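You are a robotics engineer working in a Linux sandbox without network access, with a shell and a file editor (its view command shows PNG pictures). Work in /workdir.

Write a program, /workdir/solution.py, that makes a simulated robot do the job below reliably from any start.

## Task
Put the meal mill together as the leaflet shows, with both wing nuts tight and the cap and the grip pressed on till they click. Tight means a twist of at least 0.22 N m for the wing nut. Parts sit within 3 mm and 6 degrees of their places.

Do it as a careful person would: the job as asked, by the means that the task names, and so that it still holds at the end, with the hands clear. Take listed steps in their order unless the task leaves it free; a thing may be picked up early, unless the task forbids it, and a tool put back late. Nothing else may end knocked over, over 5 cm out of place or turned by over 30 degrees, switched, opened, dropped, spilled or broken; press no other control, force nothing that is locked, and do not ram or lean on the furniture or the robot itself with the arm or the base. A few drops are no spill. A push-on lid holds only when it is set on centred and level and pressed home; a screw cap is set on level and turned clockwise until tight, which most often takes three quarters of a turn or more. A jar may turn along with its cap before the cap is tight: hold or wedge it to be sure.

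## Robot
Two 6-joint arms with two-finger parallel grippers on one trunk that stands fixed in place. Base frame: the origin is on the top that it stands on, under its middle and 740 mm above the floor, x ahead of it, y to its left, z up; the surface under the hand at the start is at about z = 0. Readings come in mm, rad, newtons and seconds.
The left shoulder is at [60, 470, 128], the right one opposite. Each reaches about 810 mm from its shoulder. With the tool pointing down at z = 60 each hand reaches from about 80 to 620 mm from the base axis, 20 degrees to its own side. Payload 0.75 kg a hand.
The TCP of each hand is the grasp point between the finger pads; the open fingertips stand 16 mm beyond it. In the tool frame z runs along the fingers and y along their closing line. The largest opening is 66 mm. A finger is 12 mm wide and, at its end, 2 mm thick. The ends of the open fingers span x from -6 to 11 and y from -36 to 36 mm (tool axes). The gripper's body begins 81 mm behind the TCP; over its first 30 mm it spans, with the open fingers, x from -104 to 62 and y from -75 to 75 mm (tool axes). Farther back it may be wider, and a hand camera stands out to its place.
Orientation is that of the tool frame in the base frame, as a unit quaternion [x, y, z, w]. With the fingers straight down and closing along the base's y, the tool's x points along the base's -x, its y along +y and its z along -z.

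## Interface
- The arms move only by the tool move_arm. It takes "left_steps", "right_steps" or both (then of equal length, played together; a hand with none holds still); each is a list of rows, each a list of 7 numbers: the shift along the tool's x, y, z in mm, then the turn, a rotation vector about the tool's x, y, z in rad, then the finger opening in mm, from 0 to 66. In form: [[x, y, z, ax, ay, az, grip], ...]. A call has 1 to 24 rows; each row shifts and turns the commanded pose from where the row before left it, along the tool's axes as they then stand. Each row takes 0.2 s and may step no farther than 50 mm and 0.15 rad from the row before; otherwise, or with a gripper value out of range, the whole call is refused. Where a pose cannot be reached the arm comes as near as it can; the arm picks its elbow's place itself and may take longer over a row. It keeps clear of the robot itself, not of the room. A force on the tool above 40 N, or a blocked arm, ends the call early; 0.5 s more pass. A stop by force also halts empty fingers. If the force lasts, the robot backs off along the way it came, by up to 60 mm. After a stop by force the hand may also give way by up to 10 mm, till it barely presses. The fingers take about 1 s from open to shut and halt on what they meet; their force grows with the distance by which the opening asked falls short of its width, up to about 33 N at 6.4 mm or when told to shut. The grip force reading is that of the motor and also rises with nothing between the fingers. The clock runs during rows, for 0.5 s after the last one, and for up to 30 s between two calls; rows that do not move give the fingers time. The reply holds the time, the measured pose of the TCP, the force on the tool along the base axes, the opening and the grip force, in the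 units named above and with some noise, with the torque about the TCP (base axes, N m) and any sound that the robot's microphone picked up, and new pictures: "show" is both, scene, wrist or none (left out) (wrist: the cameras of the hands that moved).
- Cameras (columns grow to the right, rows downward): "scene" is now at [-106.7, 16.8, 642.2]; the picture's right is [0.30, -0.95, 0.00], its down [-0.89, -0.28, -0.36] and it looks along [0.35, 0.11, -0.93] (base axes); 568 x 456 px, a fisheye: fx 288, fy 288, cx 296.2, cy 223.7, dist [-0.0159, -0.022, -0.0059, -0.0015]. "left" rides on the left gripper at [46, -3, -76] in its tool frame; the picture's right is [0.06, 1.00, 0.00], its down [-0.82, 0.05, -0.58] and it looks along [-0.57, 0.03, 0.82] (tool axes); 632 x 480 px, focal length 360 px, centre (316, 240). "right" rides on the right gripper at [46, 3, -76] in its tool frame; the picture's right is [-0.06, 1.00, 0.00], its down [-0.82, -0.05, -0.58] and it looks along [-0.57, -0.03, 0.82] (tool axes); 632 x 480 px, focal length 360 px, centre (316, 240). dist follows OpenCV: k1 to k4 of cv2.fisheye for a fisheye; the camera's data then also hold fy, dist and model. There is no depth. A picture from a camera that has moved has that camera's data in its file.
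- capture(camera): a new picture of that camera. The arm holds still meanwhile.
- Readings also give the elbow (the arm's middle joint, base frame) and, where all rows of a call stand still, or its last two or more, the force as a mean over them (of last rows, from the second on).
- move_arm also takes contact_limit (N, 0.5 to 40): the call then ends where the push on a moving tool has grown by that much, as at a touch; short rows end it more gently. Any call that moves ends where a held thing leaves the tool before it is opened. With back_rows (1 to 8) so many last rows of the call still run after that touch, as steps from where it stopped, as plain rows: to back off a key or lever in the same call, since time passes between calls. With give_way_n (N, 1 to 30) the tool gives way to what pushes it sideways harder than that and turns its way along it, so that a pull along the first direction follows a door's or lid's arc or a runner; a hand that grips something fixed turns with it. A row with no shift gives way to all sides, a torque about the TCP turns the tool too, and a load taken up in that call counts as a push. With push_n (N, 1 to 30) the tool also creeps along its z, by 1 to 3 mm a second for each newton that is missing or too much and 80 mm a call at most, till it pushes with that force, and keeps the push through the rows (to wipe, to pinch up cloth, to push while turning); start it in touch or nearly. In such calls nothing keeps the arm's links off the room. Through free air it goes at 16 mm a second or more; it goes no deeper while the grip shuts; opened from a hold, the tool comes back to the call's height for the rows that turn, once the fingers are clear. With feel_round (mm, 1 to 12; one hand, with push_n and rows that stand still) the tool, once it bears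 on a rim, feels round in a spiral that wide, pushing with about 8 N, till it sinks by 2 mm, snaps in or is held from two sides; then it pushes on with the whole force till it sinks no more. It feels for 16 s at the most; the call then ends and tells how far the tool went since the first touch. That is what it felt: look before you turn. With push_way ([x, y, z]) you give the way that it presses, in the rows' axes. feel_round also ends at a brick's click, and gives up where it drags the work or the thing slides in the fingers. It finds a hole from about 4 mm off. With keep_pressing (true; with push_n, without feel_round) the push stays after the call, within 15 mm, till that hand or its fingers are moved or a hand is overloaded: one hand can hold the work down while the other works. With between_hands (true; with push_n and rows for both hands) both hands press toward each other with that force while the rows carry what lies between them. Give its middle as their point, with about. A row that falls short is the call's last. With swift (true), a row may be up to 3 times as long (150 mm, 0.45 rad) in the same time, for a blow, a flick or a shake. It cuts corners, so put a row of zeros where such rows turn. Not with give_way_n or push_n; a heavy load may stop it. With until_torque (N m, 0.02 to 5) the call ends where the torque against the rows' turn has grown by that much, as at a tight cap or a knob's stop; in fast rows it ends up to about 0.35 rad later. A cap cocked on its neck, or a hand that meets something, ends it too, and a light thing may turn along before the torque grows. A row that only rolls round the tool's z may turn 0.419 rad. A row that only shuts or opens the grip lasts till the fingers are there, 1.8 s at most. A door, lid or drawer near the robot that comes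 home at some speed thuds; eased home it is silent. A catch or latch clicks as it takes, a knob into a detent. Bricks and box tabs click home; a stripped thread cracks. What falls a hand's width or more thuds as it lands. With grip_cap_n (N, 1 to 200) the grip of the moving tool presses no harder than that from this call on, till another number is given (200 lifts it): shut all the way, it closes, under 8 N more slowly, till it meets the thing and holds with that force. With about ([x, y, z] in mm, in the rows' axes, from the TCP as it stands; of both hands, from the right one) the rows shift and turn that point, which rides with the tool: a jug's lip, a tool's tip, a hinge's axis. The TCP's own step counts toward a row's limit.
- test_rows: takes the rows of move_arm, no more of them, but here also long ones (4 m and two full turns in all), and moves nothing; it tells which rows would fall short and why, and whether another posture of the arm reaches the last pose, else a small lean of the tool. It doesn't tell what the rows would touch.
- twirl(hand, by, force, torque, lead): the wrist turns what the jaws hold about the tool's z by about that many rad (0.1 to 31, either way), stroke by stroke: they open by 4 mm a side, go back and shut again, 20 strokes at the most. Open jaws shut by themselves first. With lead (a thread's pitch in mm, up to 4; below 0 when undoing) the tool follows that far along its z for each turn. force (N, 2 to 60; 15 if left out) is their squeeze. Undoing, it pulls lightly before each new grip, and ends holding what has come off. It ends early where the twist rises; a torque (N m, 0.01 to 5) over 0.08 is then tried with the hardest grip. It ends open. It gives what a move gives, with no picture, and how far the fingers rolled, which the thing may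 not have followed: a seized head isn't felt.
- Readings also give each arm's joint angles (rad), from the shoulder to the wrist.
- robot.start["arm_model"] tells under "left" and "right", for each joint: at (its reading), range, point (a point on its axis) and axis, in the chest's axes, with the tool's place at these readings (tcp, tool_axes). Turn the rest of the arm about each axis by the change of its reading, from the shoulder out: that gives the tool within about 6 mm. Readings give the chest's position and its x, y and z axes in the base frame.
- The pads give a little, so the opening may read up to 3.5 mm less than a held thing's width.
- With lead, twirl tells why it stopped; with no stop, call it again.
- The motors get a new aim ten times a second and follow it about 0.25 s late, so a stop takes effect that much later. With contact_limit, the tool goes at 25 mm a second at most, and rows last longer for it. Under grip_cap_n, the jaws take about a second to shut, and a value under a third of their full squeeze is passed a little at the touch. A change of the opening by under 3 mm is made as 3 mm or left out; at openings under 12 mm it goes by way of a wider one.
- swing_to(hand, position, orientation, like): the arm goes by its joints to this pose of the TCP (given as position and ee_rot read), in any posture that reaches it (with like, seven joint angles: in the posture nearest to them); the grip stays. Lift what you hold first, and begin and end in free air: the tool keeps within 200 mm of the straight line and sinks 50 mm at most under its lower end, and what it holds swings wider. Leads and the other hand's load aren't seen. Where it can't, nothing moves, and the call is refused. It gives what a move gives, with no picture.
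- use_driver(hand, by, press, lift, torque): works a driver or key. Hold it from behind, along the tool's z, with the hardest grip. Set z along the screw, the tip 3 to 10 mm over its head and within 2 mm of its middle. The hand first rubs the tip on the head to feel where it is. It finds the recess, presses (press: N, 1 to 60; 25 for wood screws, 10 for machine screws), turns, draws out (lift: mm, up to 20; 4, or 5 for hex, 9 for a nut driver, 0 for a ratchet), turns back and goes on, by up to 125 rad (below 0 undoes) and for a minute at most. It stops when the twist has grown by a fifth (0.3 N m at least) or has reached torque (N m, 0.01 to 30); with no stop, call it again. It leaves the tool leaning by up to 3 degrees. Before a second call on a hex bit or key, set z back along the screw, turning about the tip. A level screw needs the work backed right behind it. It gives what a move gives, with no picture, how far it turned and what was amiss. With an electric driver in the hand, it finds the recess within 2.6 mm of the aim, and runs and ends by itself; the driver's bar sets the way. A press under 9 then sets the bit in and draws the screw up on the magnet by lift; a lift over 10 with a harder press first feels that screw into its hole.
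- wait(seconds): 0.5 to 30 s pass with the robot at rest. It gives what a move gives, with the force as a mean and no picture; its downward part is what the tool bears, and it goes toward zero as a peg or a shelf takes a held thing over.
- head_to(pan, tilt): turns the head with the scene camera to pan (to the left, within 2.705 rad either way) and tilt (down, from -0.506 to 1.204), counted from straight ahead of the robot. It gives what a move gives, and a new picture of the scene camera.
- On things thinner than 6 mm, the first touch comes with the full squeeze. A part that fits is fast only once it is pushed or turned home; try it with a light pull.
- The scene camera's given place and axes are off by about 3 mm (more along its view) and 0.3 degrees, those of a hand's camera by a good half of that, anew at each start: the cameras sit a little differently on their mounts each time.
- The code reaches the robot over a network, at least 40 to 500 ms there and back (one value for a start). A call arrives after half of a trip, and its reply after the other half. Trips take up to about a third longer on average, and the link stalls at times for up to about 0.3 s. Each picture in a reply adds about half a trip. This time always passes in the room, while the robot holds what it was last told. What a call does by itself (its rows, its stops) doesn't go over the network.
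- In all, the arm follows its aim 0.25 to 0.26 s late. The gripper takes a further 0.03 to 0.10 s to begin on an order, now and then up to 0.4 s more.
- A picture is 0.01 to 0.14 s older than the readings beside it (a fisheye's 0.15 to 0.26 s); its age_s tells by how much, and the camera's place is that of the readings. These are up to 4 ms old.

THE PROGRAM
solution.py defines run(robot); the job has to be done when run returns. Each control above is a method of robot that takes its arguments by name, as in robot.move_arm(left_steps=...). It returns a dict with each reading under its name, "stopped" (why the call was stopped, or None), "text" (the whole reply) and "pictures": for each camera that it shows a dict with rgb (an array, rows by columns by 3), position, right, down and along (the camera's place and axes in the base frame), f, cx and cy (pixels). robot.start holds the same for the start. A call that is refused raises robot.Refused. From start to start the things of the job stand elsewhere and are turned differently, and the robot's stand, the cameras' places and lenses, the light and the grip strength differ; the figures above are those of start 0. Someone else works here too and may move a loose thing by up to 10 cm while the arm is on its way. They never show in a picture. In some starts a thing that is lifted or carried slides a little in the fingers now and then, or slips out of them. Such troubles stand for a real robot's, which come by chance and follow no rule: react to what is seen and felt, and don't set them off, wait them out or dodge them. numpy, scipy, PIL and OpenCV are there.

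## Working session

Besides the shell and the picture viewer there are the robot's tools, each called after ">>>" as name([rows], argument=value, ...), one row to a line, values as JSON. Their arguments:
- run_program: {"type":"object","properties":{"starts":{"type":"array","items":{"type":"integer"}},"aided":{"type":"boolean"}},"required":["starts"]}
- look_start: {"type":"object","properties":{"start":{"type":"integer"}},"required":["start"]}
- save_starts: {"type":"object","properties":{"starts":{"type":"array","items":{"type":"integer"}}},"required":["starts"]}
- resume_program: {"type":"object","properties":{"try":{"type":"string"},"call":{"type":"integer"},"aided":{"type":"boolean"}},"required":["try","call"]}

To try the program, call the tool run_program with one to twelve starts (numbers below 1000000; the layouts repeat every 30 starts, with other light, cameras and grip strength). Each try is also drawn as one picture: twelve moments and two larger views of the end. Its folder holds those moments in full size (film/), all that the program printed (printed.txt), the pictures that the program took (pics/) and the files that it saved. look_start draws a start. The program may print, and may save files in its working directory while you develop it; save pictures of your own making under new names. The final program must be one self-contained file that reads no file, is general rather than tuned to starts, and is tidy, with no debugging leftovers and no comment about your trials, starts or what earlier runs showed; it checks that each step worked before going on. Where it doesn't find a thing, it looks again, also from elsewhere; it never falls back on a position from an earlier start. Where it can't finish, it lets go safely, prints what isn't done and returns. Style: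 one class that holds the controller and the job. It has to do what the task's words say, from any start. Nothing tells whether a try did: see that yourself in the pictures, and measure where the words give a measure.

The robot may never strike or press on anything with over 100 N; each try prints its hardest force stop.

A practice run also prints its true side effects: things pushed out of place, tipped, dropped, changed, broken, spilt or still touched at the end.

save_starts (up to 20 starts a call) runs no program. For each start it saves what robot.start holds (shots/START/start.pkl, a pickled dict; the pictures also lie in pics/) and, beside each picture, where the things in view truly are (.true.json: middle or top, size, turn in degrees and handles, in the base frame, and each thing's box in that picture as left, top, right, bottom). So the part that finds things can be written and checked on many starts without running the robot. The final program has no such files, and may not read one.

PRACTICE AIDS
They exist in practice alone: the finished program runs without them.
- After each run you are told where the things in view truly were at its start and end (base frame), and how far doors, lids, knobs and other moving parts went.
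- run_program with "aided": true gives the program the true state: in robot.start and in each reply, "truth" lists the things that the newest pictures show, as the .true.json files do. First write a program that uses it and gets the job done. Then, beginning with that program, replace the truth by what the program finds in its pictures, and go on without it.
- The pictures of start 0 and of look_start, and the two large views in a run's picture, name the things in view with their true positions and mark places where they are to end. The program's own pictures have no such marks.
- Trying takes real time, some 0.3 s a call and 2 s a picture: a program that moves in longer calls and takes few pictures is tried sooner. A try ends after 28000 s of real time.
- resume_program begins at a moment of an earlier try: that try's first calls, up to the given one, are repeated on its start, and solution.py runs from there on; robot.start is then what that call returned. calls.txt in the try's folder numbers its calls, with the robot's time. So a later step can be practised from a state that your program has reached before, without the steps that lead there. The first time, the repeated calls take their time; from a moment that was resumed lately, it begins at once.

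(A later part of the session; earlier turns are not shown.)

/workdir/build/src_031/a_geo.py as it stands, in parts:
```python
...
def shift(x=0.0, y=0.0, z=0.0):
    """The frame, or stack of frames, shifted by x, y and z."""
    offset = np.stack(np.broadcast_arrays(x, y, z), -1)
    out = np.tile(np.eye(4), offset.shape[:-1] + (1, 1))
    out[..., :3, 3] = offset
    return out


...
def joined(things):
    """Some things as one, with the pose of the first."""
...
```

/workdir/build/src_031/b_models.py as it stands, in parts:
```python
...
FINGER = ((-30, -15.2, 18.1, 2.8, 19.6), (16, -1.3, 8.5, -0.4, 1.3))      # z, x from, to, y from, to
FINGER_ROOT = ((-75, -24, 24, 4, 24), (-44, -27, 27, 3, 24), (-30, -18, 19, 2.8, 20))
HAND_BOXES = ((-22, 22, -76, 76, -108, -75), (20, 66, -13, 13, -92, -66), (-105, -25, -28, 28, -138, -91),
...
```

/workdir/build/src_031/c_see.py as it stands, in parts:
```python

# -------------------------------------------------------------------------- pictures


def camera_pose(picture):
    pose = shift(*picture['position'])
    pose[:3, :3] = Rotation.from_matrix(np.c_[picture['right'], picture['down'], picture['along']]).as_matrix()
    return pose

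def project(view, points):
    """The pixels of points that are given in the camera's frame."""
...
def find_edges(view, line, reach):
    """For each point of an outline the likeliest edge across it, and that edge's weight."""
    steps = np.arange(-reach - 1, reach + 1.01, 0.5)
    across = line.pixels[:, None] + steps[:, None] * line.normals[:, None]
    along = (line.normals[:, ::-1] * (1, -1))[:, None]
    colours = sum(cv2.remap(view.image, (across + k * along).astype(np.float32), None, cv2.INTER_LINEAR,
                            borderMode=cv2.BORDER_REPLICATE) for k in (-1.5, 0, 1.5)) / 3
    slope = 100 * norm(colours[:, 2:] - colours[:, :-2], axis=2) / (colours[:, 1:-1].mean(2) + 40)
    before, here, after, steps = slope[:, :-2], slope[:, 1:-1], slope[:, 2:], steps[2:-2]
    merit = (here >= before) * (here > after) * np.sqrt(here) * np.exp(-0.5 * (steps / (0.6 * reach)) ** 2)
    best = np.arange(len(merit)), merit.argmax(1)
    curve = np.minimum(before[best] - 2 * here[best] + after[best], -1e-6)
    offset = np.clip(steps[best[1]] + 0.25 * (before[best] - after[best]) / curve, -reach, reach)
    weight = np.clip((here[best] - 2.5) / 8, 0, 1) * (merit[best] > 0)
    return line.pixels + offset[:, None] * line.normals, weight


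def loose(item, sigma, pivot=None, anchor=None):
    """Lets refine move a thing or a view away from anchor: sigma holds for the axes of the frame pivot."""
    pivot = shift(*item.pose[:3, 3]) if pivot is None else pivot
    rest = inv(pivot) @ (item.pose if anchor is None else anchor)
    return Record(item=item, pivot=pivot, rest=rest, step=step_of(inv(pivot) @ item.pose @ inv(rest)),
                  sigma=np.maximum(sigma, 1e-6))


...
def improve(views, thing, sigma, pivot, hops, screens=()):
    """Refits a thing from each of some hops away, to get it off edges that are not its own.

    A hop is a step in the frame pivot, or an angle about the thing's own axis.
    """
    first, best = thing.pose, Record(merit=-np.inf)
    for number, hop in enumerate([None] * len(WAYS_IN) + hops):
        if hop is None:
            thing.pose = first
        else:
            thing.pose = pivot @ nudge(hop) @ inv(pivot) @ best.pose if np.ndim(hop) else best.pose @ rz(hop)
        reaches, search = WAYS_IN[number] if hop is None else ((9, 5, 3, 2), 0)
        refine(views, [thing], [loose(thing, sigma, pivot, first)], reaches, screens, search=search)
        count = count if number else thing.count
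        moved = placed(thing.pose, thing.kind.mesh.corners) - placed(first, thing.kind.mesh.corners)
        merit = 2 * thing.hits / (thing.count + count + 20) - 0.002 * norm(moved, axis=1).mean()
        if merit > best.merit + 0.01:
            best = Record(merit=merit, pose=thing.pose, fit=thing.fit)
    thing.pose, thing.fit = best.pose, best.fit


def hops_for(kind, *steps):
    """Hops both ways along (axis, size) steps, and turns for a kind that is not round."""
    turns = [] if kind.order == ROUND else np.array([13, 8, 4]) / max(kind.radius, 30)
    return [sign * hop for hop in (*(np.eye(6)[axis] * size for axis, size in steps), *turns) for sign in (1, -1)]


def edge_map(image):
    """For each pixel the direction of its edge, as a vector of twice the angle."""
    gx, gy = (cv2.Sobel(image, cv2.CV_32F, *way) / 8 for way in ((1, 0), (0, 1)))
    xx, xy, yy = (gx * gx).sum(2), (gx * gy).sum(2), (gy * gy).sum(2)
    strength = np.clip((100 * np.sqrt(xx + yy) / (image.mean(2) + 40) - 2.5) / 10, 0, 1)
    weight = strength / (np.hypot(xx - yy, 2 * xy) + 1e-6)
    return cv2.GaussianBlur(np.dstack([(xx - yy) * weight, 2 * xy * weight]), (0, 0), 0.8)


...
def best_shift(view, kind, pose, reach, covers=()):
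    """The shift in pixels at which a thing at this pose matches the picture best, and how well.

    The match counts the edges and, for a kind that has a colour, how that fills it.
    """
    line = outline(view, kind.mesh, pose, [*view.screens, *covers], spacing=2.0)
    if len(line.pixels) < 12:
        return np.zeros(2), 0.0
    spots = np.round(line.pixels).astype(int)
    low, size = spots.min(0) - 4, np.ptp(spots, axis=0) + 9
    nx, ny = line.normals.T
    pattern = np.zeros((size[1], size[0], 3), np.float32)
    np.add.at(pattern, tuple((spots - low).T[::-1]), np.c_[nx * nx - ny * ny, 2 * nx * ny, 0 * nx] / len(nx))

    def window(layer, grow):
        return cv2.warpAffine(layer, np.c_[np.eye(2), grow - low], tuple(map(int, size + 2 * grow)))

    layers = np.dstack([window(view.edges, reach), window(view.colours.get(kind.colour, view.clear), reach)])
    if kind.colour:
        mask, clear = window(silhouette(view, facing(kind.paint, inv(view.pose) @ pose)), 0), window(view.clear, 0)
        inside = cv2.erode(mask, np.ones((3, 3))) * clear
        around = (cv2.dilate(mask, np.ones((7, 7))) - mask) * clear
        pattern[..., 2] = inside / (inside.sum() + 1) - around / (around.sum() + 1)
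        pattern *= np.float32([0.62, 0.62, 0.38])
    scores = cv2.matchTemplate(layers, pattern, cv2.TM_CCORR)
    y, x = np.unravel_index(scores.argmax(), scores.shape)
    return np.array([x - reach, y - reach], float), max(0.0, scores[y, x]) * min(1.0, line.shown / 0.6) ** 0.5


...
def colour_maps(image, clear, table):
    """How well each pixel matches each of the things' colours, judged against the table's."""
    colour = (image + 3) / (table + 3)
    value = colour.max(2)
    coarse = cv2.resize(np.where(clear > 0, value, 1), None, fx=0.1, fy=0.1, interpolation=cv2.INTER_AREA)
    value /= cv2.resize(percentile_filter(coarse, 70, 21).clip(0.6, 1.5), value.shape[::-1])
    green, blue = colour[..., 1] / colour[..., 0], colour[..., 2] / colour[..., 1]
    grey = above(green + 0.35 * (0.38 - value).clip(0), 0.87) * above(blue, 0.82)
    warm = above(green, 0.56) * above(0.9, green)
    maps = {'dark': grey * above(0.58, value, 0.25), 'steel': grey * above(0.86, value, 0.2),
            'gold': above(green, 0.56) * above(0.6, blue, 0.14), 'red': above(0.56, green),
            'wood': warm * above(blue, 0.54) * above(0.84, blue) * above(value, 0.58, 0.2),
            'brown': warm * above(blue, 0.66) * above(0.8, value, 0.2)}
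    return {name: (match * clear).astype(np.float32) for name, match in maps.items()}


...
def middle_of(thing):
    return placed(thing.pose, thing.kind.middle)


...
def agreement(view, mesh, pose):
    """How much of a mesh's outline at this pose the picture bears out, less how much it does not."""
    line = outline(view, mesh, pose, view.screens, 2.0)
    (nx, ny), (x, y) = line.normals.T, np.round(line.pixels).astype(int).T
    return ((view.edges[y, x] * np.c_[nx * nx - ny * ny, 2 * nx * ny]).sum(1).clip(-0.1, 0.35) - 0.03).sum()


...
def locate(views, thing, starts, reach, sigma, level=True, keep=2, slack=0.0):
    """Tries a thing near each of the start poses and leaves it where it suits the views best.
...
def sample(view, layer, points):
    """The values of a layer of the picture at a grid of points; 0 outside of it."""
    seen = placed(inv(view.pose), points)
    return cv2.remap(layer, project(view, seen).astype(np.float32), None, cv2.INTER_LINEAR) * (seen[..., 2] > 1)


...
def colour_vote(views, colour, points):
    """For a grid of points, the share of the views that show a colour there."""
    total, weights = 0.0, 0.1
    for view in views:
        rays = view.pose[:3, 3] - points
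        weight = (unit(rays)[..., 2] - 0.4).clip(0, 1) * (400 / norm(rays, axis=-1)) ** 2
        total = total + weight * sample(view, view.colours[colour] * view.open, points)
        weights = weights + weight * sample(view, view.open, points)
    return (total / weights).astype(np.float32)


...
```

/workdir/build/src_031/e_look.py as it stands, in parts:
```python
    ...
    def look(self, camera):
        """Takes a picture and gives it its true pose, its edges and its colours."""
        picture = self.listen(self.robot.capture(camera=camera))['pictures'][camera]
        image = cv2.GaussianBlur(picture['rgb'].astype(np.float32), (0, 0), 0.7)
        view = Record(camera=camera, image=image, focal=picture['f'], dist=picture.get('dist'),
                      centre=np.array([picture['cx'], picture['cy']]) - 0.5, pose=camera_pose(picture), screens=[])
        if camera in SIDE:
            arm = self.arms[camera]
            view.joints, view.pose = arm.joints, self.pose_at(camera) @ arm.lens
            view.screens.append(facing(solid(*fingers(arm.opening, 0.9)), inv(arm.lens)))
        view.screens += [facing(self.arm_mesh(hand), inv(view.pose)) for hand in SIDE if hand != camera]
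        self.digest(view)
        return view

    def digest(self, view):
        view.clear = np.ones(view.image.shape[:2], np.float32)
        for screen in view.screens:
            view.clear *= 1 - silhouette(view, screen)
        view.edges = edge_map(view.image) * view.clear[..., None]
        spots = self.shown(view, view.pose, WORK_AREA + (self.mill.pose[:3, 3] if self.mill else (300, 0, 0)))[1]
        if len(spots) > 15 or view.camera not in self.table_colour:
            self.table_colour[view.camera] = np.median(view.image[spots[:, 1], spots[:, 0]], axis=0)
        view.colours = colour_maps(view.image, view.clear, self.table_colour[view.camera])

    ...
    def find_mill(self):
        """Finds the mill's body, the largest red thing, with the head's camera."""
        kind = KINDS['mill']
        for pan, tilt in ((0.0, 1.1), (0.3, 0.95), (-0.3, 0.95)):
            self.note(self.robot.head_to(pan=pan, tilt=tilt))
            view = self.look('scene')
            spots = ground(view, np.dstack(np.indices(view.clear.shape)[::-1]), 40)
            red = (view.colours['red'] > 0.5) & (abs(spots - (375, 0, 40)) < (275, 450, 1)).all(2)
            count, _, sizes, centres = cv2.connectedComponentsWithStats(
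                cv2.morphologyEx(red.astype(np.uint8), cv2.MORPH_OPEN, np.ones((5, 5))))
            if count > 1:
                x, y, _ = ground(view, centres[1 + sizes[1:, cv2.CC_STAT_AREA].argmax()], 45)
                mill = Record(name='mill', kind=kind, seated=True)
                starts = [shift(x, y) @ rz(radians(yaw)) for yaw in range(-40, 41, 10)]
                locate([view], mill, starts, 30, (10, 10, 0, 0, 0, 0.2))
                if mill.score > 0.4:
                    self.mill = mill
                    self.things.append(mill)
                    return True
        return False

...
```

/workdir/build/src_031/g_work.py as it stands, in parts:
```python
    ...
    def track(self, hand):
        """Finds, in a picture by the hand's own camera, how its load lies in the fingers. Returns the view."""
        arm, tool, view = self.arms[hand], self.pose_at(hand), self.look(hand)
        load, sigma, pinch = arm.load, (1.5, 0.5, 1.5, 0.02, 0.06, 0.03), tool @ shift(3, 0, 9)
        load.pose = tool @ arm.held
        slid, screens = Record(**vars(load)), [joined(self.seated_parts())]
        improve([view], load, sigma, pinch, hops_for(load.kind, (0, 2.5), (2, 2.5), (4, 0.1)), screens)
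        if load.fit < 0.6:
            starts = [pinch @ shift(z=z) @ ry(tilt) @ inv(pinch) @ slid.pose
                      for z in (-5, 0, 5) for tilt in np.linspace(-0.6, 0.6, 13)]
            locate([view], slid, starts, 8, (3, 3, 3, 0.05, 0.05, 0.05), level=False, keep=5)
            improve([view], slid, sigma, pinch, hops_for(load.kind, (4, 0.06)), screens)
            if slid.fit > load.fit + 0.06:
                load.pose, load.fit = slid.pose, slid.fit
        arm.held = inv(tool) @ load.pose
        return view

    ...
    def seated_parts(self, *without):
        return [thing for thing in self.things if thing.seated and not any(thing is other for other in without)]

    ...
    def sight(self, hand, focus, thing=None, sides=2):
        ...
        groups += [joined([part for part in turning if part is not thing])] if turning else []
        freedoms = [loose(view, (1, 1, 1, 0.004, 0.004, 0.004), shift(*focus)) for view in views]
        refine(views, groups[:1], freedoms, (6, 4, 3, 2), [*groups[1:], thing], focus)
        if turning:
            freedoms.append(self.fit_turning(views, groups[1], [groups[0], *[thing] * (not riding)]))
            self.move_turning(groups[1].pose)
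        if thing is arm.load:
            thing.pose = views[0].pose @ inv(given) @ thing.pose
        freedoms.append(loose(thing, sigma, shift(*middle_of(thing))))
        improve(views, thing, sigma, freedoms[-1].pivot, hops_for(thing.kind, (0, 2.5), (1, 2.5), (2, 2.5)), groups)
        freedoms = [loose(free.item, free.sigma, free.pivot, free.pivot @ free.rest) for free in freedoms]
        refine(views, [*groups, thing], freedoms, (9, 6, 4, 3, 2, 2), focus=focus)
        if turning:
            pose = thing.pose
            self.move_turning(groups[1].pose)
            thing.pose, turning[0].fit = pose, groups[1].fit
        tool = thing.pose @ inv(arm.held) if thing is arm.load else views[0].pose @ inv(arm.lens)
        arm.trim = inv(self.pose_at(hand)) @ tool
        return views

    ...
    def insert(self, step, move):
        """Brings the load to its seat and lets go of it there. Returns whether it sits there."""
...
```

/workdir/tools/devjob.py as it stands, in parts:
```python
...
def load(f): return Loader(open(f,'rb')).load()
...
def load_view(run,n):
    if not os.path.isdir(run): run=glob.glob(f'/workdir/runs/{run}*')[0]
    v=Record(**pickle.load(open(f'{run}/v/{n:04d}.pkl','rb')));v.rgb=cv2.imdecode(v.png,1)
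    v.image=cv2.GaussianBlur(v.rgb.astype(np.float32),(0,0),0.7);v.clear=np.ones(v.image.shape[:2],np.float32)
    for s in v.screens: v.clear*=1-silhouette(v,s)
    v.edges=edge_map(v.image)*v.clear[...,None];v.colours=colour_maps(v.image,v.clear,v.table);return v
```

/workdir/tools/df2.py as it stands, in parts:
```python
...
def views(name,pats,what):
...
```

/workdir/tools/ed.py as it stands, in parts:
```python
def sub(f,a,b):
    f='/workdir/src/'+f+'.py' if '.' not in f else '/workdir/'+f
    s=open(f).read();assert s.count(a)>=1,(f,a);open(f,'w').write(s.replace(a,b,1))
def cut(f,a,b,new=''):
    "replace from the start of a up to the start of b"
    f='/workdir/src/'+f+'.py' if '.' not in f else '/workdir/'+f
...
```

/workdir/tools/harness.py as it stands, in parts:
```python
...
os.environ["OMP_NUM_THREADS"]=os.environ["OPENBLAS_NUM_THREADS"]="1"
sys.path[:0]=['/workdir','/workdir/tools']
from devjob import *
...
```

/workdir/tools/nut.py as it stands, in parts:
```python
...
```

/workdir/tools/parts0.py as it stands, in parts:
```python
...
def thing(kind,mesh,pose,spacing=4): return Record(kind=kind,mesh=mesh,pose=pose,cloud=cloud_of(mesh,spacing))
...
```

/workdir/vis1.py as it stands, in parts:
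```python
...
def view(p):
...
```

```bash
cd /workdir && for s in 0 8 13 19; do echo == $s; awk '/STAGE 10/,/STAGE 12/' runs/031_start$s/log.txt | grep -E "STAGE|plan |inspect|bad width|in hand|PUT AWAY|let go|tight|RECOV|set down" | sed 's/  */ /g' | cut -c1-110 | head -34; done; python tools/nut.py 031_start13 | cut -c1-1500
```

```text
== 0
STAGE 10 wing nut
 908 inspect wing nut d=[ 0.7 0.8 -0.1] r=[-0. 0. -3.1] fit 0.76 sc 0.71 open [66.0, 65.6] [906, 908]
 plan wing nut left pitch 50 final True moves 1 drop 0 to [0. 0. 0.] 0.2s
 916 in hand d=[-0. 1.1 -2. ] r=[-0.1 0.2 -0.6] fit 0.86 sc 0.69 open [36.8, 65.6] [916]
 953 let go d=[-0.4 0. -2.2] r=[ 0. 0.1 -0.5] fit 0.73 sc 0.69 open [46.8, 65.6] [950, 953]
 tight False
 tight False
 tight False
FAILED 10 wing nut the wing nut does not get tight
STAGE 11 wing nut
 1613 inspect wing nut d=[-0.8 -0.5 -0.1] r=[-0. -0. -3.6] fit 0.64 sc 0.66 open [66.0, 65.6] [1611, 1613]
 plan wing nut left pitch 47 final True moves 1 drop 0 to [-0. -0. 0.] 2.1s
 1624 bad width 0.0 d=[-0. 0. 0.] r=[ 0. -0. 0.] fit 0.68 sc 0.71 open [0.0, 65.6] 
 1633 inspect wing nut d=[1.2 0.8 0.8] r=[0. 0. 1.1] fit 0.74 sc 0.70 open [65.6, 65.6] [1630, 1633]
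 plan wing nut left pitch 50 final True moves 1 drop 0 to [-0. -0. 0.] 2.0s
 1644 in hand d=[ 0.8 -0.3 -2. ] r=[ 0.3 0.4 -0.5] fit 0.89 sc 0.70 open [36.8, 65.6] [1644]
 1728 let go d=[ 0.2 -0.8 -0.4] r=[0.3 0.2 0.4] fit 0.75 sc 0.70 open [46.8, 65.6] [1725, 1728]
 tight True
STAGE 12 setting ring
== 8
STAGE 10 wing nut
 807 inspect wing nut d=[ 5.6 -4.9 -0.1] r=[ 0.3 18. -1.8] fit 0.46 sc 0.45 open [66.0, 65.7] [805, 807]
 plan wing nut left pitch 57 final False moves 2 drop 0 to [162. 289. 8.] 2.3s
 817 in hand d=[ 0. 1.1 -0.4] r=[ 0.4 -1.3 -0.7] fit 0.86 sc 0.77 open [10.5, 65.7] [817]
 821 set down d=[ 0.9 -0.5 -0.6] r=[ 0.1 -0.2 0.1] fit 0.89 sc 0.77 open [10.5, 65.7] [819]
 829 inspect wing nut d=[0.6 2.6 0. ] r=[-18. 0. 0.] fit 0.48 sc 0.47 open [66.0, 65.7] [826, 829]
 plan wing nut left pitch 57 final False moves 2 drop 0 to [417. 280. 8.] 2.3s
 840 in hand d=[-1. -0.6 -0.1] r=[ 0.8 0.1 -0.6] fit 0.88 sc 0.80 open [10.5, 65.7] [840]
 845 set down d=[ 0.4 0.6 -0.6] r=[ 0.1 -0.1 0.3] fit 0.90 sc 0.80 open [10.5, 65.7] [843]
 852 inspect wing nut d=[-1.7 -5.3 -0.1] r=[ 9.2 -15.5 1.3] fit 0.53 sc 0.51 open [66.0, 65.7] [849, 852]
 plan wing nut left pitch 57 final False moves 2 drop 0 to [206. 0. 8.] 0.7s
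 860 in hand d=[ 0.6 -0.9 -0.3] r=[-1.5 1.7 -0. ] fit 0.89 sc 0.77 open [10.5, 65.7] [860]
 864 set down d=[-0.2 -0.2 -1. ] r=[-0.1 0.1 0.2] fit 0.82 sc 0.77 open [10.5, 65.7] [862]
 870 inspect wing nut d=[-1.1 -0.3 -0. ] r=[-0. -0. 1.6] fit 0.48 sc 0.50 open [66.0, 65.7] [868, 870]
 plan wing nut left pitch 84 final True moves 1 drop 0 to [0. 0. 0.] 0.2s
 878 in hand d=[ 0.7 0.1 -0.5] r=[0.3 0.3 1.5] fit 0.74 sc 0.75 open [36.9, 65.7] [878]
 919 let go d=[-0.4 -0.3 -0.5] r=[-0.7 0.2 -0.2] fit 0.84 sc 0.75 open [46.8, 65.7] [916, 919]
 tight False
 tight True
STAGE 11 wing nut
 1170 inspect wing nut d=[-7.2 -0.3 -0.1] r=[ -9.2 -15.5 -1.6] fit 0.53 sc 0.51 open [66.0, 65.7] [1168, 1170]
 plan wing nut left pitch 57 final False moves 2 drop 0 to [421. 94. 8.] 1.0s
 1178 in hand d=[ 0.5 -1.5 -0.3] r=[0.5 1.9 0.5] fit 0.87 sc 0.82 open [10.5, 65.7] [1178]
 1183 set down d=[ 1.1 -1.9 0.4] r=[-0. -0.3 -0.2] fit 0.89 sc 0.82 open [10.5, 65.7] [1181]
 1190 inspect wing nut d=[ 1.6 -1.4 -0.1] r=[-15.7 -8.8 -1.8] fit 0.49 sc 0.48 open [66.0, 65.7] [1187, 1190]
 plan wing nut left pitch 45 final False moves 2 drop 0 to [421. 94. 8.] 0.8s
 1199 in hand d=[1.1 0.3 0.8] r=[ 0.9 -0.2 -0.4] fit 0.88 sc 0.83 open [10.5, 65.7] [1199]
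 1203 set down d=[-1.2 -0.8 -0. ] r=[-0.3 -0.2 -0.2] fit 0.87 sc 0.83 open [10.5, 65.7] [1201]
 1210 inspect wing nut d=[ 2.5 -4.7 -0. ] r=[15.8 8.6 -2.6] fit 0.52 sc 0.51 open [66.0, 65.7] [1207, 1210]
 plan wing nut left pitch 57 final False moves 2 drop 0 to [421. 94. 8.] 0.7s
 1220 in hand d=[ 0.9 0.6 -0.1] r=[-0.6 -0.9 -0.5] fit 0.92 sc 0.82 open [10.5, 65.7] [1220]
 1224 set down d=[0.8 1.9 0.6] r=[0.2 0. 0. ] fit 0.93 sc 0.82 open [10.5, 65.7] [1222]
 1230 inspect wing nut d=[5.3 3.5 0. ] r=[15.7 8.7 -2.1] fit 0.50 sc 0.48 open [65.7, 65.7] [1228, 1230]
 plan wing nut left pitch 57 final False moves 2 drop 0 to [421. 94. 8.] 0.7s
== 13
STAGE 10 wing nut
 637 inspect wing nut d=[ 1.5 0.2 -0.2] r=[-0. 0. -0.3] fit 0.76 sc 0.68 open [65.7, 65.7] [635, 637]
 plan wing nut left pitch 47 final True moves 1 drop 0 to [0. 0. 0.] 0.2s
 645 in hand d=[ -0.2 1. -12.7] r=[-18.8 -4.2 0. ] fit 0.79 sc 0.78 open [36.9, 65.7] [645]
 668 let go d=[-0.5 0.4 -2.1] r=[ 0.1 0.2 -0. ] fit 0.84 sc 0.78 open [46.8, 65.7] [665, 668]
 tight True
STAGE 11 wing nut
 834 inspect wing nut d=[-1.9 0.3 -0.5] r=[-0. -0. -0.1] fit 0.86 sc 0.77 open [66.0, 65.7] [831, 834]
 plan wing nut left pitch -24 final True moves 1 drop 0 to [0. 0. 0.] 0.2s
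 843 in hand d=[ 0.8 -0.2 -0.8] r=[-0.1 -0.1 -0.1] fit 0.80 sc 0.84 open [36.9, 65.7] [843]
 865 let go d=[ 0.5 0.1 -3.4] r=[-0.5 -0.1 0.6] fit 0.92 sc 0.84 open [46.8, 65.7] [863, 865]
 tight False
 tight False
 tight False
FAILED 11 wing nut the wing nut does not get tight
STAGE 12 setting ring
== 19
STAGE 10 wing nut
 747 inspect wing nut d=[ 2.5 0.1 -0.2] r=[0. 0. 1.1] fit 0.76 sc 0.63 open [65.9, 33.2] [744, 747]
 plan wing nut left pitch 57 final False moves 2 drop 0 to [252. 297. 8.] 2.7s
 757 in hand d=[ 0. 0. -1.1] r=[1.2 0.2 0.6] fit 0.83 sc 0.90 open [10.5, 33.2] [757]
 762 set down d=[0.3 0.9 0.6] r=[-0. -0.2 0. ] fit 0.85 sc 0.90 open [10.5, 33.2] [760]
 768 inspect wing nut d=[-0.5 2.8 -0.2] r=[-15.4 9.4 -3. ] fit 0.78 sc 0.62 open [65.6, 33.2] [766, 768]
 plan wing nut left pitch 45 final False moves 2 drop 0 to [389. 86. 8.] 0.7s
 776 in hand d=[-0.2 -0.4 -1.4] r=[-0.7 0.1 -0.5] fit 0.74 sc 0.70 open [10.5, 33.2] [776]
 781 set down d=[-0.2 -0.5 0.3] r=[ 0.1 -0.2 -0.1] fit 0.85 sc 0.70 open [10.5, 33.2] [779]
 787 inspect wing nut d=[ 1.9 0.9 -0.2] r=[-0. 0. -0.8] fit 0.82 sc 0.64 open [65.6, 33.2] [785, 787]
 plan wing nut left pitch -40 final True moves 1 drop 0 to [0. 0. 0.] 1.7s
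 797 in hand d=[ 0.9 -0.6 -0. ] r=[ 0.1 -0.6 -0.6] fit 0.90 sc 0.81 open [36.7, 33.2] [797]
 870 let go d=[-0.3 -0.6 -1.6] r=[ -0.2 -0.1 -10.4] fit 0.85 sc 0.81 open [46.7, 65.9] [868, 870]
 tight False
 tight True
STAGE 11 wing nut
 1275 inspect wing nut d=[-0.8 2.5 -0.1] r=[-15.6 9. 0.2] fit 0.87 sc 0.75 open [65.9, 65.6] [1273, 1275]
 plan wing nut left pitch 57 final False moves 2 drop 0 to [305. 181. 8.] 0.8s
 1283 in hand d=[-0.2 -0.5 -1. ] r=[ 0.4 -0.1 -0.5] fit 0.89 sc 0.82 open [10.5, 65.6] [1283]
 1287 set down d=[-0.6 0.1 -1.4] r=[ 0.1 -0.3 -0.1] fit 0.93 sc 0.82 open [10.5, 65.6] [1285]
 1293 inspect wing nut d=[ 1.4 0.3 -0.2] r=[ 9.6 15.2 -4.4] fit 0.85 sc 0.63 open [65.9, 65.6] [1291, 1293]
 plan wing nut left pitch 45 final False moves 2 drop 0 to [91. 98. 8.] 0.7s
 1301 in hand d=[-0.2 0.1 -1.1] r=[0.2 0.4 0. ] fit 0.81 sc 0.82 open [10.5, 65.6] [1301]
 1305 set down d=[-0.3 0.7 -0.8] r=[-0.1 0. -0. ] fit 0.90 sc 0.82 open [10.5, 65.6] [1303]
 1312 inspect wing nut d=[ 1.4 1.5 -0.2] r=[-15.6 9. 0.1] fit 0.75 sc 0.60 open [65.6, 65.6] [1309, 1312]
 plan wing nut left pitch 57 final False moves 2 drop 0 to [91. 98. 8.] 0.8s
 1322 in hand d=[-0.1 -0.3 -1.6] r=[-0.4 -0.3 -0.7] fit 0.72 sc 0.68 open [10.5, 65.6] [1322]
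 1326 set down d=[ 0.5 -0.3 -0.9] r=[0.1 0.1 0.3] fit 0.82 sc 0.68 open [10.5, 65.6] [1324]
 1332 inspect wing nut d=[ 0.8 0.9 -0.2] r=[-15.6 9. -0.1] fit 0.83 sc 0.64 open [65.9, 65.6] [1330, 1332]
 plan wing nut left pitch 57 final False moves 2 drop 0 to [91. 98. 8.] 0.7s
 1341 in hand d=[-0.6 -0.9 -1.3] r=[ 0.5 -0.3 -0.1] fit 0.73 sc 0.71 open [10.5, 65.6] [1341]
 1345 set down d=[0.9 0.4 0.2] r=[-0.4 -0.1 -0.1] fit 0.84 sc 0.71 open [10.5, 65.6] [1343]
 1351 inspect wing nut d=[ 1.6 1.2 -0.2] r=[-15.5 9.1 -0.8] fit 0.69 sc 0.58 open [65.6, 65.6] [1349, 1351]
 plan wing nut left pitch 57 final False moves 2 drop 0 to [91. 98. 8.] 0.8s
===== 031_start13

STAGE 10 wing nut
144 213] y90 | 
 674 over lean 0 miss 0.2 d=[-0.2 0. -0.3] r=[-0.2 -0.1 0.1] fit 0.00 sc 0.00 open [49.9, 65.7] [671
681 -2.34..2.70 0.12  -> 144 212] y-153 | 690 -1.24..2.69 0.14  -> 144 211] y28 | 699 -1.26..2.70 0.11  -> 144 211] y-152 | 708 -1.27..2.70 0.12  -> 144 210] y28 | 717 -1.26..2.69 0.11  -> 144 210] y-151 | 726 -1.27..2.70 0.12  -> 144 209] y29 | 735 -1.27..2.69 0.14  -> 144 208] y-149 | 744 -1.31..2.70 0.11  -> 144 208] y31 | 753 -1.31..2.69 0.14  -> 144 207] y-147 | 762 -1.35..2.69 0.17  -> 144 206] y32 | 771 -1.33..2.69 0.13  -> 144 206] y-146 | 780 -1.36..2.69 0.14  -> 144 205] y34 | 789 -1.36..2.69 0.22  -> 144 205] y-145 | 
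 [796 move_arm] stopped in row 18 (left hand): the torque grew by the amount asked; the commanded po

 [821 move_arm] stopped in row 19 (left hand): the torque grew by the amount asked; the commanded po
823 -1.37..1.50 0.51 [.02 .2 .18 .25 .23 .21 .2 .24 .22 .22 .23 .2 .21 .21 .19 .2 .16 .18 .19 .17 .16 .18 .2 .17 .17 .51] -> 144 204] y106 | 
 828 nut -1.5 over its bottom d=[-0. 0. -0.] r=[0. 0. 0.] fit 0.76 sc 0.67 open [66.0, 65.7] [828]
144 204] y106 | 
 tight True

STAGE 11 wing nut
144 204] y106 -4 213] y0 | 
 872 over lean 12 miss 0.3 d=[ 0.2 0.2 -0.2] r=[ 0.3 0. -0.1] fit 0.00 sc 0.00 open [46.8, 49.9] [86
878 -2.09..2.69 0.16  -> 144 204] y106 -4 212] y131 | 887 -1.24..2.69 0.11  -> 144 204] y106 -4 211] y-45 | 896 -1.31..2.68 0.12  -> 144 204] y106 -4 211] y133 | 905 -1.29..2.69 0.15  -> 144 204] y106 -4 210] y-47 | 914 -1.28..2.69 0.08  -> 144 204] y106 -4 210] y-79 | 922 -0.73..2.69 0.12  -> 144 204] y106 -4 210] y-81 | 930 -0.69..2.68 0.10  -> 144 204] y106 -4 210] y-81 | 938 -0.70..2.68 0.13  -> 144 204] y106 -4 209] y135 | 947 -1.31..2.68 0.18  -> 144 204] y106 -4 209] y13 | 956 -2.30..2.69 0.14  -> 144 204] y106 -4 208] y-144 | 966 -2.73..2.68 0.29  -> 144 204] y106 -4 208] y138 | 975 -1.37..2.68 0.27  -> 144 204] y106 -4 208] y119 | 984 -1.04..2.68 0.12  -> 144 204] y106 -4 208] y110 | 992 -0.89..2.69 0.09  -> 144 204] y106 -4 208] y110 | 1000 -0.89..2.69 0.05  -> 144 204] y106 -4 208] y109 | 1008 -0.88..2.69 0.06  -> 144 204] y106 -4 208] y109 | 1016 -0.87..2.69 0.09  -> 144 204] y106 -4 208] y108 | 1024 -0.87..2.69 0.09  -> 144 204] y106 -4 208] y108 | 1032 -0.87..2.69 0.09  -> 144 204] y106 -4 208] y108 | 1040 -0.87..2.70 0.11  -> 144 204] y106 -4 208] y108 | 1048 -0.87..2.70 0.12  -> 144 204] y106 -4 208] y108 | 1056 -0.87..2.70 0.09  -> 144 204] y106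 -4 208] y108 | 
 1061 nut 1.7 over its bottom d=[-0. -0. -0.] r=[ 0. -0. -0.] fit 0.80 sc 0.76 open [46.8, 66.0] [10
144 204] y106 -4 208] y108 | 
 tight False

 1066 over lean 12 miss 0.4 d=[-0.2 -0.1 -0.9] r=[0. 0.1 0. ] fit 0.00 sc 0.00 open [46.8, 49.9] [10

 [1070 move_arm] stopped in row 22 (right hand): the torque grew by the amount asked; the commanded 
1095 -0.86..2.69 0.09 [.01 .11 .1 .14 .07 .13 .1 .12 .17 .15 .15 .14 .1 .15 .12 .11 .11 .11 .16 .13 .16 .12 .1 .16] -> 144 204] y107 -4 208] y71 | 1102 -0.20..2.69 0.09  -> 144 204] y107 -4 208] y71 | 1109 -0.20..2.69 0.09  -> 144 204] y107 -4 208] y71 | 1116 -0.20..2.68 0.11  -> 144 204] y107 -4 208] y71 | 1123 -0.20..2.68 0.13  -> 144 204] y107 -4 208] y71 | 1130 -0.20..2.68 0.10  -> 144 204] y107 -4 208] y71 | 1137 -0.20..2.68 0.12  -> 144 204] y107 -4 208] y71 | 1144 -0.20..2.68 0.09  -> 144 204] y107 -4 208] y71 | 1151 -0.20..2.68 0.09  -> 144 204] y107 -4 208] y71 | 1158 -0.20..2.68 0.08  -> 144 204] y107 -4 208] y71 | 1165 -0.19..2.69 0.07  -> 144 204] y107 -4 208] y70 | 1172 -0.19..2.69 0.11  -> 144 204] y107 -4 208] y70 | 1179 -0.18..2.68 0.10  -> 144 204] y107 -4 208] y70 | 1186 -0.18..2.68 0.07  -> 144 204] y107 -4 208] y70 | 1193 -0.18..2.68 0.10  -> 144 204] y107 -4 208] y70 | 1200 -0.17..2.68 0.12  -> 144 204] y107 -4 208] y70 | 1207 -0.18..2.68 0.07  -> 144 204] y107 -4 208] y70 | 1214 -0.18..2.68 0.11  -> 144 204] y107 -4 208] y70 | 1221 -0.17..2.68 0.11  -> 144 204] y107 -4 208] y70 | 1228 -0.17..2.68 0.07  -> 144 204] y107 -4 208] y69 | 1235 -0.17..2.69 0.11  -> 144 204] y107 -4 208] y69 | 1242 -0.17..2.69 0.11  -> 144 204] y107 -4 208] y69 | 
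 1247 nut 1.4 over its bottom d=[-0. 0. -0.] r=[-0. -0. -0.] fit 0.86 sc 0.75 open [46.8, 66.0] [124
144 204] y107 -4 208] y69 | 
 tight False

 1254 over lean 12 miss 0.4 d=[ 0.3 0.2 -0.4] r=[ 0.2 0.2 -0. ] fit 0.00 sc 0.00 open [46.8, 49.9] [

 [1258 move_arm] stopped in row 15 (right hand): the torque grew by the amount asked; the commanded 
1283 -0.17..2.70 0.10 [.21 .26 .12 .13 .12 .15 .15 .11 .11 .13 .12 .14 .14 .11 .14 .14 .13 .14 .13 .16 .13 .14 .14 .13] -> 144 204] y107 -4 208] y67 | 1290 -0.12..2.70 0.09  -> 144 204] y107 -4 208] y67 | 1297 -0.12..2.70 0.12  -> 144 204] y107 -4 208] y67 | 1304 -0.12..2.69 0.09  -> 144 204] y107 -4 208] y67 | 1311 -0.12..2.70 0.11  -> 144 204] y107 -4 208] y67 | 1318 -0.12..2.70 0.08  -> 144 204] y107 -4 208] y67 | 1325 -0.12..2.69 0.07  -> 144 204] y107 -4 208] y67 | 1332 -0.12..2.69 0.08  -> 144 204] y107 -4 208] y67 | 1339 -0.12..2.69 0.11  -> 144 204] y107 -4 208] y67 | 1346 -0.12..2.69 0.07  -> 144 204] y107 -4 208] y66 | 1353 -0.12..2.69 0.13  -> 144 204] y107 -4 208] y66 | 1360 -0.12..2.69 0.08  -> 144 204] y107 -4 208] y66 | 1367 -0.12..2.69 0.11  -> 144 204] y107 -4 208] y66 | 1374 -0.12..2.69 0.13  -> 144 204] y107 -4 208] y66 | 1381 -0.12..2.69 0.11  -> 144 204] y107 -4 208] y66 | 1388 -0.12..2.69 0.08  -> 144 204] y107 -4 208] y66 | 1395 -0.12..2.69 0.09  -> 144 204] y107 -4 208] y66 | 1402 -0.12..2.70 0.10  -> 144 204] y107 -4 208] y66 | 1409 -0.12..2.69 0.06  -> 144 204] y107 -4 208] y66 | 1416 -0.12..2.70 0.10  -> 144 204] y107 -4 208] y66 | 1423 -0.12..2.70 0.10  -> 144 204] y107 -4 208] y66 | 1430 -0.12..2.70 0.08  -> 144 204] y107 -4 208] y66 | 
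 1435 nut 1.8 over its bottom d=[ 0. -0. 0.] r=[ 0. -0. -0.] fit 0.85 sc 0.76 open [46.8, 65.7] [143
144 204] y107 -4 208] y66 | 
 tight False

FAILED 11 wing nut the wing nut does not get tight
```

```bash
cd /workdir && cp -r src build/src_032pre && cat > /tmp/e1.py <<'EOF'
import sys; sys.path.insert(0,'/workdir/tools')
from ed import *
# ---- memory
sub('c_see','''# -------------------------------------------------------------------------- pictures

''','''# -------------------------------------------------------------------------- pictures
# A view keeps its layers as small integers: the image in hundredths of a grey level, and
# its edges and colours in 255ths.

DIM = 4000.0

''')
sub('c_see','''    colours = sum(cv2.remap(view.image, (across + k * along).astype(np.float32), None, cv2.INTER_LINEAR,
                            borderMode=cv2.BORDER_REPLICATE) for k in (-1.5, 0, 1.5)) / 3
    slope = 100 * norm(colours[:, 2:] - colours[:, :-2], axis=2) / (colours[:, 1:-1].mean(2) + 40)''',
'''    colours = sum(cv2.remap(view.image, (across + k * along).astype(np.float32), None, cv2.INTER_LINEAR,
                            borderMode=cv2.BORDER_REPLICATE) / np.float32(3) for k in (-1.5, 0, 1.5))
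    slope = 100 * norm(colours[:, 2:] - colours[:, :-2], axis=2) / (colours[:, 1:-1].mean(2) + DIM)''')
sub('c_see','''(image.mean(2) + 40) - 2.5) / 10, 0, 1)
    weight = strength / (np.hypot(xx - yy, 2 * xy) + 1e-6)
    return cv2.GaussianBlur(np.dstack([(xx - yy) * weight, 2 * xy * weight]), (0, 0), 0.8)''',
'''(image.mean(2, np.float32) + DIM) - 2.5) / 10, 0, 1)
    weight = 255 * strength / (np.hypot(xx - yy, 2 * xy) + 0.01)
    return cv2.GaussianBlur(np.dstack([(xx - yy) * weight, 2 * xy * weight]), (0, 0), 0.8).round().astype(np.int16)''')
sub('c_see','''    scores = cv2.matchTemplate(layers, pattern, cv2.TM_CCORR)''','''    scores = cv2.matchTemplate(layers / np.float32(255), pattern, cv2.TM_CCORR)''')
sub('c_see','''    colour = (image + 3) / (table + 3)''','''    colour = (image + np.float32(300)) / np.float32(table + 300)''')
sub('c_see','''(match * clear).astype(np.float32) for''','''(255 * match * clear).astype(np.uint8) for''')
sub('c_see','''((view.edges[y, x] * np.c_''','''((view.edges[y, x] / 255 * np.c_''')
sub('c_see','''    return cv2.remap(layer, project(view, seen).astype(np.float32), None, cv2.INTER_LINEAR) * (seen[..., 2] > 1)''',
'''    return cv2.remap(np.float32(layer), np.float32(project(view, seen)), None, cv2.INTER_LINEAR) * (seen[..., 2] > 1)''')
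sub('c_see','''sample(view, view.colours[colour] * view.open, points)''','''sample(view, view.colours[colour] * view.open, points) / 255''')
sub('e_look','''        image = cv2.GaussianBlur(picture['rgb'].astype(np.float32), (0, 0), 0.7)''','''        image = cv2.GaussianBlur(100 * picture['rgb'].astype(np.uint16), (0, 0), 0.7)''')
sub('e_look','''np.ones(view.image.shape[:2], np.float32)''','''np.ones(view.image.shape[:2], np.uint8)''')
sub('e_look','''(view.colours['red'] > 0.5)''','''(view.colours['red'] > 127)''')
sub('tools/devjob.py','''v.image=cv2.GaussianBlur(v.rgb.astype(np.float32),(0,0),0.7);v.clear=np.ones(v.image.shape[:2],np.float32)''','''v.image=cv2.GaussianBlur(100*v.rgb.astype(np.uint16),(0,0),0.7);v.clear=np.ones(v.image.shape[:2],np.uint8)
    if v.table.max()<300: v.table=v.table*100''')
# ---- slid load
sub('c_see','''            best = Record(merit=merit, pose=thing.pose, fit=thing.fit)
    thing.pose, thing.fit = best.pose, best.fit''','''            best = Record(**{**vars(thing), 'merit': merit})
    thing.pose, thing.fit, thing.hits, thing.count = best.pose, best.fit, best.hits, best.count


def find_slid(views, load, pinch, sigma, screens):
    """Moves a load to where it has slid or swung in the fingers, if that fits better. Returns whether it does."""
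    slid = Record(**vars(load))
    starts = [pinch @ shift(z=z) @ ry(tilt) @ inv(pinch) @ load.pose
              for z in (-5, 0, 5) for tilt in np.linspace(-0.6, 0.6, 13)]
    locate(views, slid, starts, 8, (3, 3, 3, 0.05, 0.05, 0.05), level=False, keep=5)
    improve(views, slid, sigma, pinch, hops_for(load.kind, (4, 0.06)), screens)
    better = slid.hits / (slid.count + load.count + 20) > load.hits / (2 * load.count + 20) + 0.03
    if better:
        load.pose, load.fit = slid.pose, slid.fit
    return better''')
cut('g_work','''        slid, screens = Record(**vars(load)), [joined''','''        arm.held = inv(tool) @ load.pose
        return view''','''        screens = [joined(self.seated_parts())]
        improve([view], load, sigma, pinch, hops_for(load.kind, (0, 2.5), (2, 2.5), (4, 0.1)), screens)
        if load.fit < 0.6:
            find_slid([view], load, pinch, sigma, screens)
''')
sub('g_work','''        freedoms.append(loose(thing, sigma, shift(*middle_of(thing))))
        improve(views, thing, sigma, freedoms[-1].pivot, hops_for(thing.kind, (0, 2.5), (1, 2.5), (2, 2.5)), groups)
''','''        freedoms.append(loose(thing, sigma, shift(*middle_of(thing))))
        improve(views, thing, sigma, freedoms[-1].pivot, hops_for(thing.kind, (0, 2.5), (1, 2.5), (2, 2.5)), groups)
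        tool = views[0].pose @ inv(arm.lens)
        if thing is arm.load and thing.fit < 0.5 and find_slid(views[::-1], thing, tool @ PINCH, sigma, groups):
            arm.held, freedoms[-1] = inv(tool) @ thing.pose, loose(thing, sigma, shift(*middle_of(thing)))
''')
sub('g_work','''tool @ shift(3, 0, 9)''','''tool @ PINCH''')
sub('b_models','''FINGER_ROOT = (''','''PINCH = shift(3, 0, 9)
FINGER_ROOT = (''')
EOF
python /tmp/e1.py; cat tools/ed.py tools/sight_test.py tools/find_test.py tools/insp_test.py tools/ck.py; sed -n 1,22p src/g_work.py
```

```text
def sub(f,a,b):
    f='/workdir/src/'+f+'.py' if '.' not in f else '/workdir/'+f
    s=open(f).read();assert s.count(a)>=1,(f,a);open(f,'w').write(s.replace(a,b,1))
def cut(f,a,b,new=''):
    "replace from the start of a up to the start of b"
    f='/workdir/src/'+f+'.py' if '.' not in f else '/workdir/'+f
    s=open(f).read();i=s.index(a);j=s.index(b,i) if b else len(s);open(f,'w').write(s[:i]+new+s[j:])
"sight_test.py run ck name own,side[,side] ... : replays sights"
from devjob import *
run,ck,name=sys.argv[1:4];d=glob.glob(f'/workdir/runs/{run}*')[0]
class A(Assembler):
    def look(self,c): return self.V[0]
    def side_views(self,*a): return self.V[1:]
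ims=[]
for spec in sys.argv[4:]:
    a=A.__new__(A);vars(a).update(load(d+f'/ck_{ck}.pkl')['state'])
    a.V=V=[load_view(d,int(n)) for n in spec.split(',')]
    for arm in a.arms.values(): arm.trim=np.eye(4)
    p0=V[0].pose0
    for v in V: a.arms[v.camera].joints=v.joints;v.pose=a.pose_at(v.camera)@a.arms[v.camera].lens
    h=V[0].camera;arm=a.arms[h];i=min((i for i,t in enumerate(a.things) if t.name==name and not t.seated),key=lambda i:norm(V[0].before[i][1][:3,3]-p0[:3,3]));t=a.things[i]
    arm.load=t;t.pose=V[0].pose@inv(p0)@V[0].before[i][1];arm.held=inv(a.pose_at(h))@t.pose
    t0=time.time();a.sight(h,t.pose[:3,3]);T=V[-1].truth or [];M=np.array([*np.round(a.mill.pose[:2,3]),0]);out=''
    tr={NAME.get(x['name'],x['name']):x for x in T};s=a.named('shaft')
    if name in tr and 'shaft' in tr: out='rel err %s'%((middle_of(t)-middle_of(s))-(np.array(tr[name]['centre'])-tr['shaft']['centre'])).round(1)+' true tilt %d %d yaw %d %d'%(tr[name]['tilt'],tr['shaft']['tilt'],tr[name]['yaw']%90,tr['shaft']['yaw']%90)
    print(spec,'%.1fs'%(time.time()-t0),'fit %.2f'%t.fit,'lean',np.degrees(t.pose[:2,2]).round(1),np.degrees(s.pose[:2,2]).round(1),'yaw %.0f %.0f'%tuple(np.degrees(np.arctan2(*x.pose[1::-1,0]))%90 for x in (t,s)),out,'z %.1f'%s.pose[2,3],'trim',step_of(arm.trim)[:3].round(1))
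    ims+=[draw(v,[t,*[x for x in a.things if x.seated]],2,300,at=t.pose[:3,3]) for v in V[1:]]
mont(ims,'/workdir/view/a.png',6)
from devjob import *
ALL=['block','board']+[s.name for s in STAGES]
def setup(d):
    a=Assembler.__new__(Assembler);vars(a).update(load(d+'/ck_0.pkl')['state'])
    V=[load_view(d,n) for n in a.views_n]
    for v,p in zip(V,a.view_poses): v.pose=p
    a.things=[t for t in a.things if t.name in('mill','leaflet','tin')];a.misses=[];return a,V
def check(a,d):
    T=truth_things(int(d.split('start')[-1]));F={'peg board':'board','shaft block':'block','bridge rest':'rest',**NAME};bad=[];sc=[];used=[]
    for t in T:
        n=F.get(t['name'],t['name']);c=[x for x in a.things if x.name==n]
        if not c: bad.append(n+' MISSING');continue
        x=min(c,key=lambda x:norm(middle_of(x)-t['centre']));e=norm(middle_of(x)-t['centre']);tilt=np.degrees(np.arccos(np.clip(x.pose[2,2],-1,1)));used.append(x);x.score=getattr(x,'score',0);sc.append('%s %.2f'%(n[:4],x.score))
        if e>7 or abs(tilt-t['tilt'])>25: bad.append('%s off %.0f tilt %.0f/%d sc %.2f'%(n,e,tilt,t['tilt'],x.score))
    return bad,sc,['%s %s %.2f'%(x.name,middle_of(x).round(),getattr(x,'score',0)) for x in a.things[3:] if not any(x is u for u in used)]
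if __name__=='__main__':
    for d in [d for p in sys.argv[1:] for d in sorted(glob.glob('/workdir/runs/%s*'%p))]:
        a,V=setup(d);t=time.time();a.find(V,ALL);bad,sc,ex=check(a,d);print(d[-11:],'%.0fs'%(time.time()-t),'BAD',bad,'EXTRA',ex)
        if os.environ.get('V'): print('   ',' '.join(s for s in sc if float(s[-4:])<0.45))
from devjob import *
import devjob,dev
only=os.environ.get('ONLY')
for d in [d for p in sys.argv[1:] for d in sorted(glob.glob('/workdir/runs/%s*'%p))]:
    a=Assembler.__new__(Assembler);vars(a).update(load(d+'/ck_0.pkl')['state']);B=pickle.load(open(d+'/book.pkl','rb'));t0=time.time();out=[]
    for n,P,m,N in B:
        if only and n not in only.split(','): continue
        V=[load_view(d,k) for k in N];K=KINDS[n]
        if os.environ.get('REV'): V=V[::-1]
        rivals=[o for o in KINDS if o!=n and KINDS[o].grips and KINDS[o].colour==K.colour and 0.6<KINDS[o].radius/K.radius<1.6 and K.radius<45]
        b=a.recognise(V,[n],m);rs=[(o,a.recognise(V,[o],m).score) for o in rivals]
        e=norm(middle_of(b)-placed(P,K.middle));ax=np.degrees(np.arccos(np.clip(b.pose[:3,2]@P[:3,2],-1,1)))
        R=inv(P)@b.pose;yaw=0 if K.order==ROUND or abs(P[2,2])<0.9 else (np.degrees(np.arctan2(R[1,0],R[0,0]))+180/K.order)%(360/K.order)-180/K.order
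        r=max(rs,key=lambda x:x[1],default=('',0))
        flag='!!' if e>6 or min(ax,180-ax)>8 or abs(yaw)>6 or r[1]>b.score-0.05 or b.score<0.45 else ''
        out.append('%s%s %.2f/%.2f e%.0f%s%s%s'%(flag,n[:5],b.score,b.fit,e,' ax%.0f'%ax if ax>4 else '',' yaw%.0f'%yaw if abs(yaw)>2.5 else '',' (%s %.2f)'%(r[0][:4],r[1]) if r[1]>b.score-0.2 else ''))
    print(d[-11:],'%.0fs'%(time.time()-t0),' | '.join(out))
from devjob import *
from plan_test import Fake,pitch_of
def from_ck(run,ck):
    d=glob.glob('/workdir/runs/%s'%run)[0];s=int(d.split('start')[-1].split('_')[0])
    r=pickle.load(open(f'/workdir/shots/{s%30}/start.pkl','rb'));a=Assembler(Fake(r))
    vars(a).update(load(f'{d}/ck_{ck}.pkl')['state']);return a

    # ---------------------------------------------------------------------- handling

    def track(self, hand):
        """Finds, in a picture by the hand's own camera, how its load lies in the fingers. Returns the view."""
        arm, tool, view = self.arms[hand], self.pose_at(hand), self.look(hand)
        load, sigma, pinch = arm.load, (1.5, 0.5, 1.5, 0.02, 0.06, 0.03), tool @ PINCH
        load.pose = tool @ arm.held
        screens = [joined(self.seated_parts())]
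        improve([view], load, sigma, pinch, hops_for(load.kind, (0, 2.5), (2, 2.5), (4, 0.1)), screens)
        if load.fit < 0.6:
            find_slid([view], load, pinch, sigma, screens)
        arm.held = inv(tool) @ load.pose
        return view

    def check_hold(self, hand):
        """Looks how far the load has shifted in the fingers and, if that is much, notes its new place."""
        arm = self.arms[hand]
        held, kind = arm.held, arm.load.kind
        self.track(hand)
        moved = norm(placed(arm.held, kind.cloud) - placed(held, kind.cloud), axis=1).mean()
        self.report('   hold moved %.1f' % moved, arm.load, self.pose_at(hand) @ held)
```

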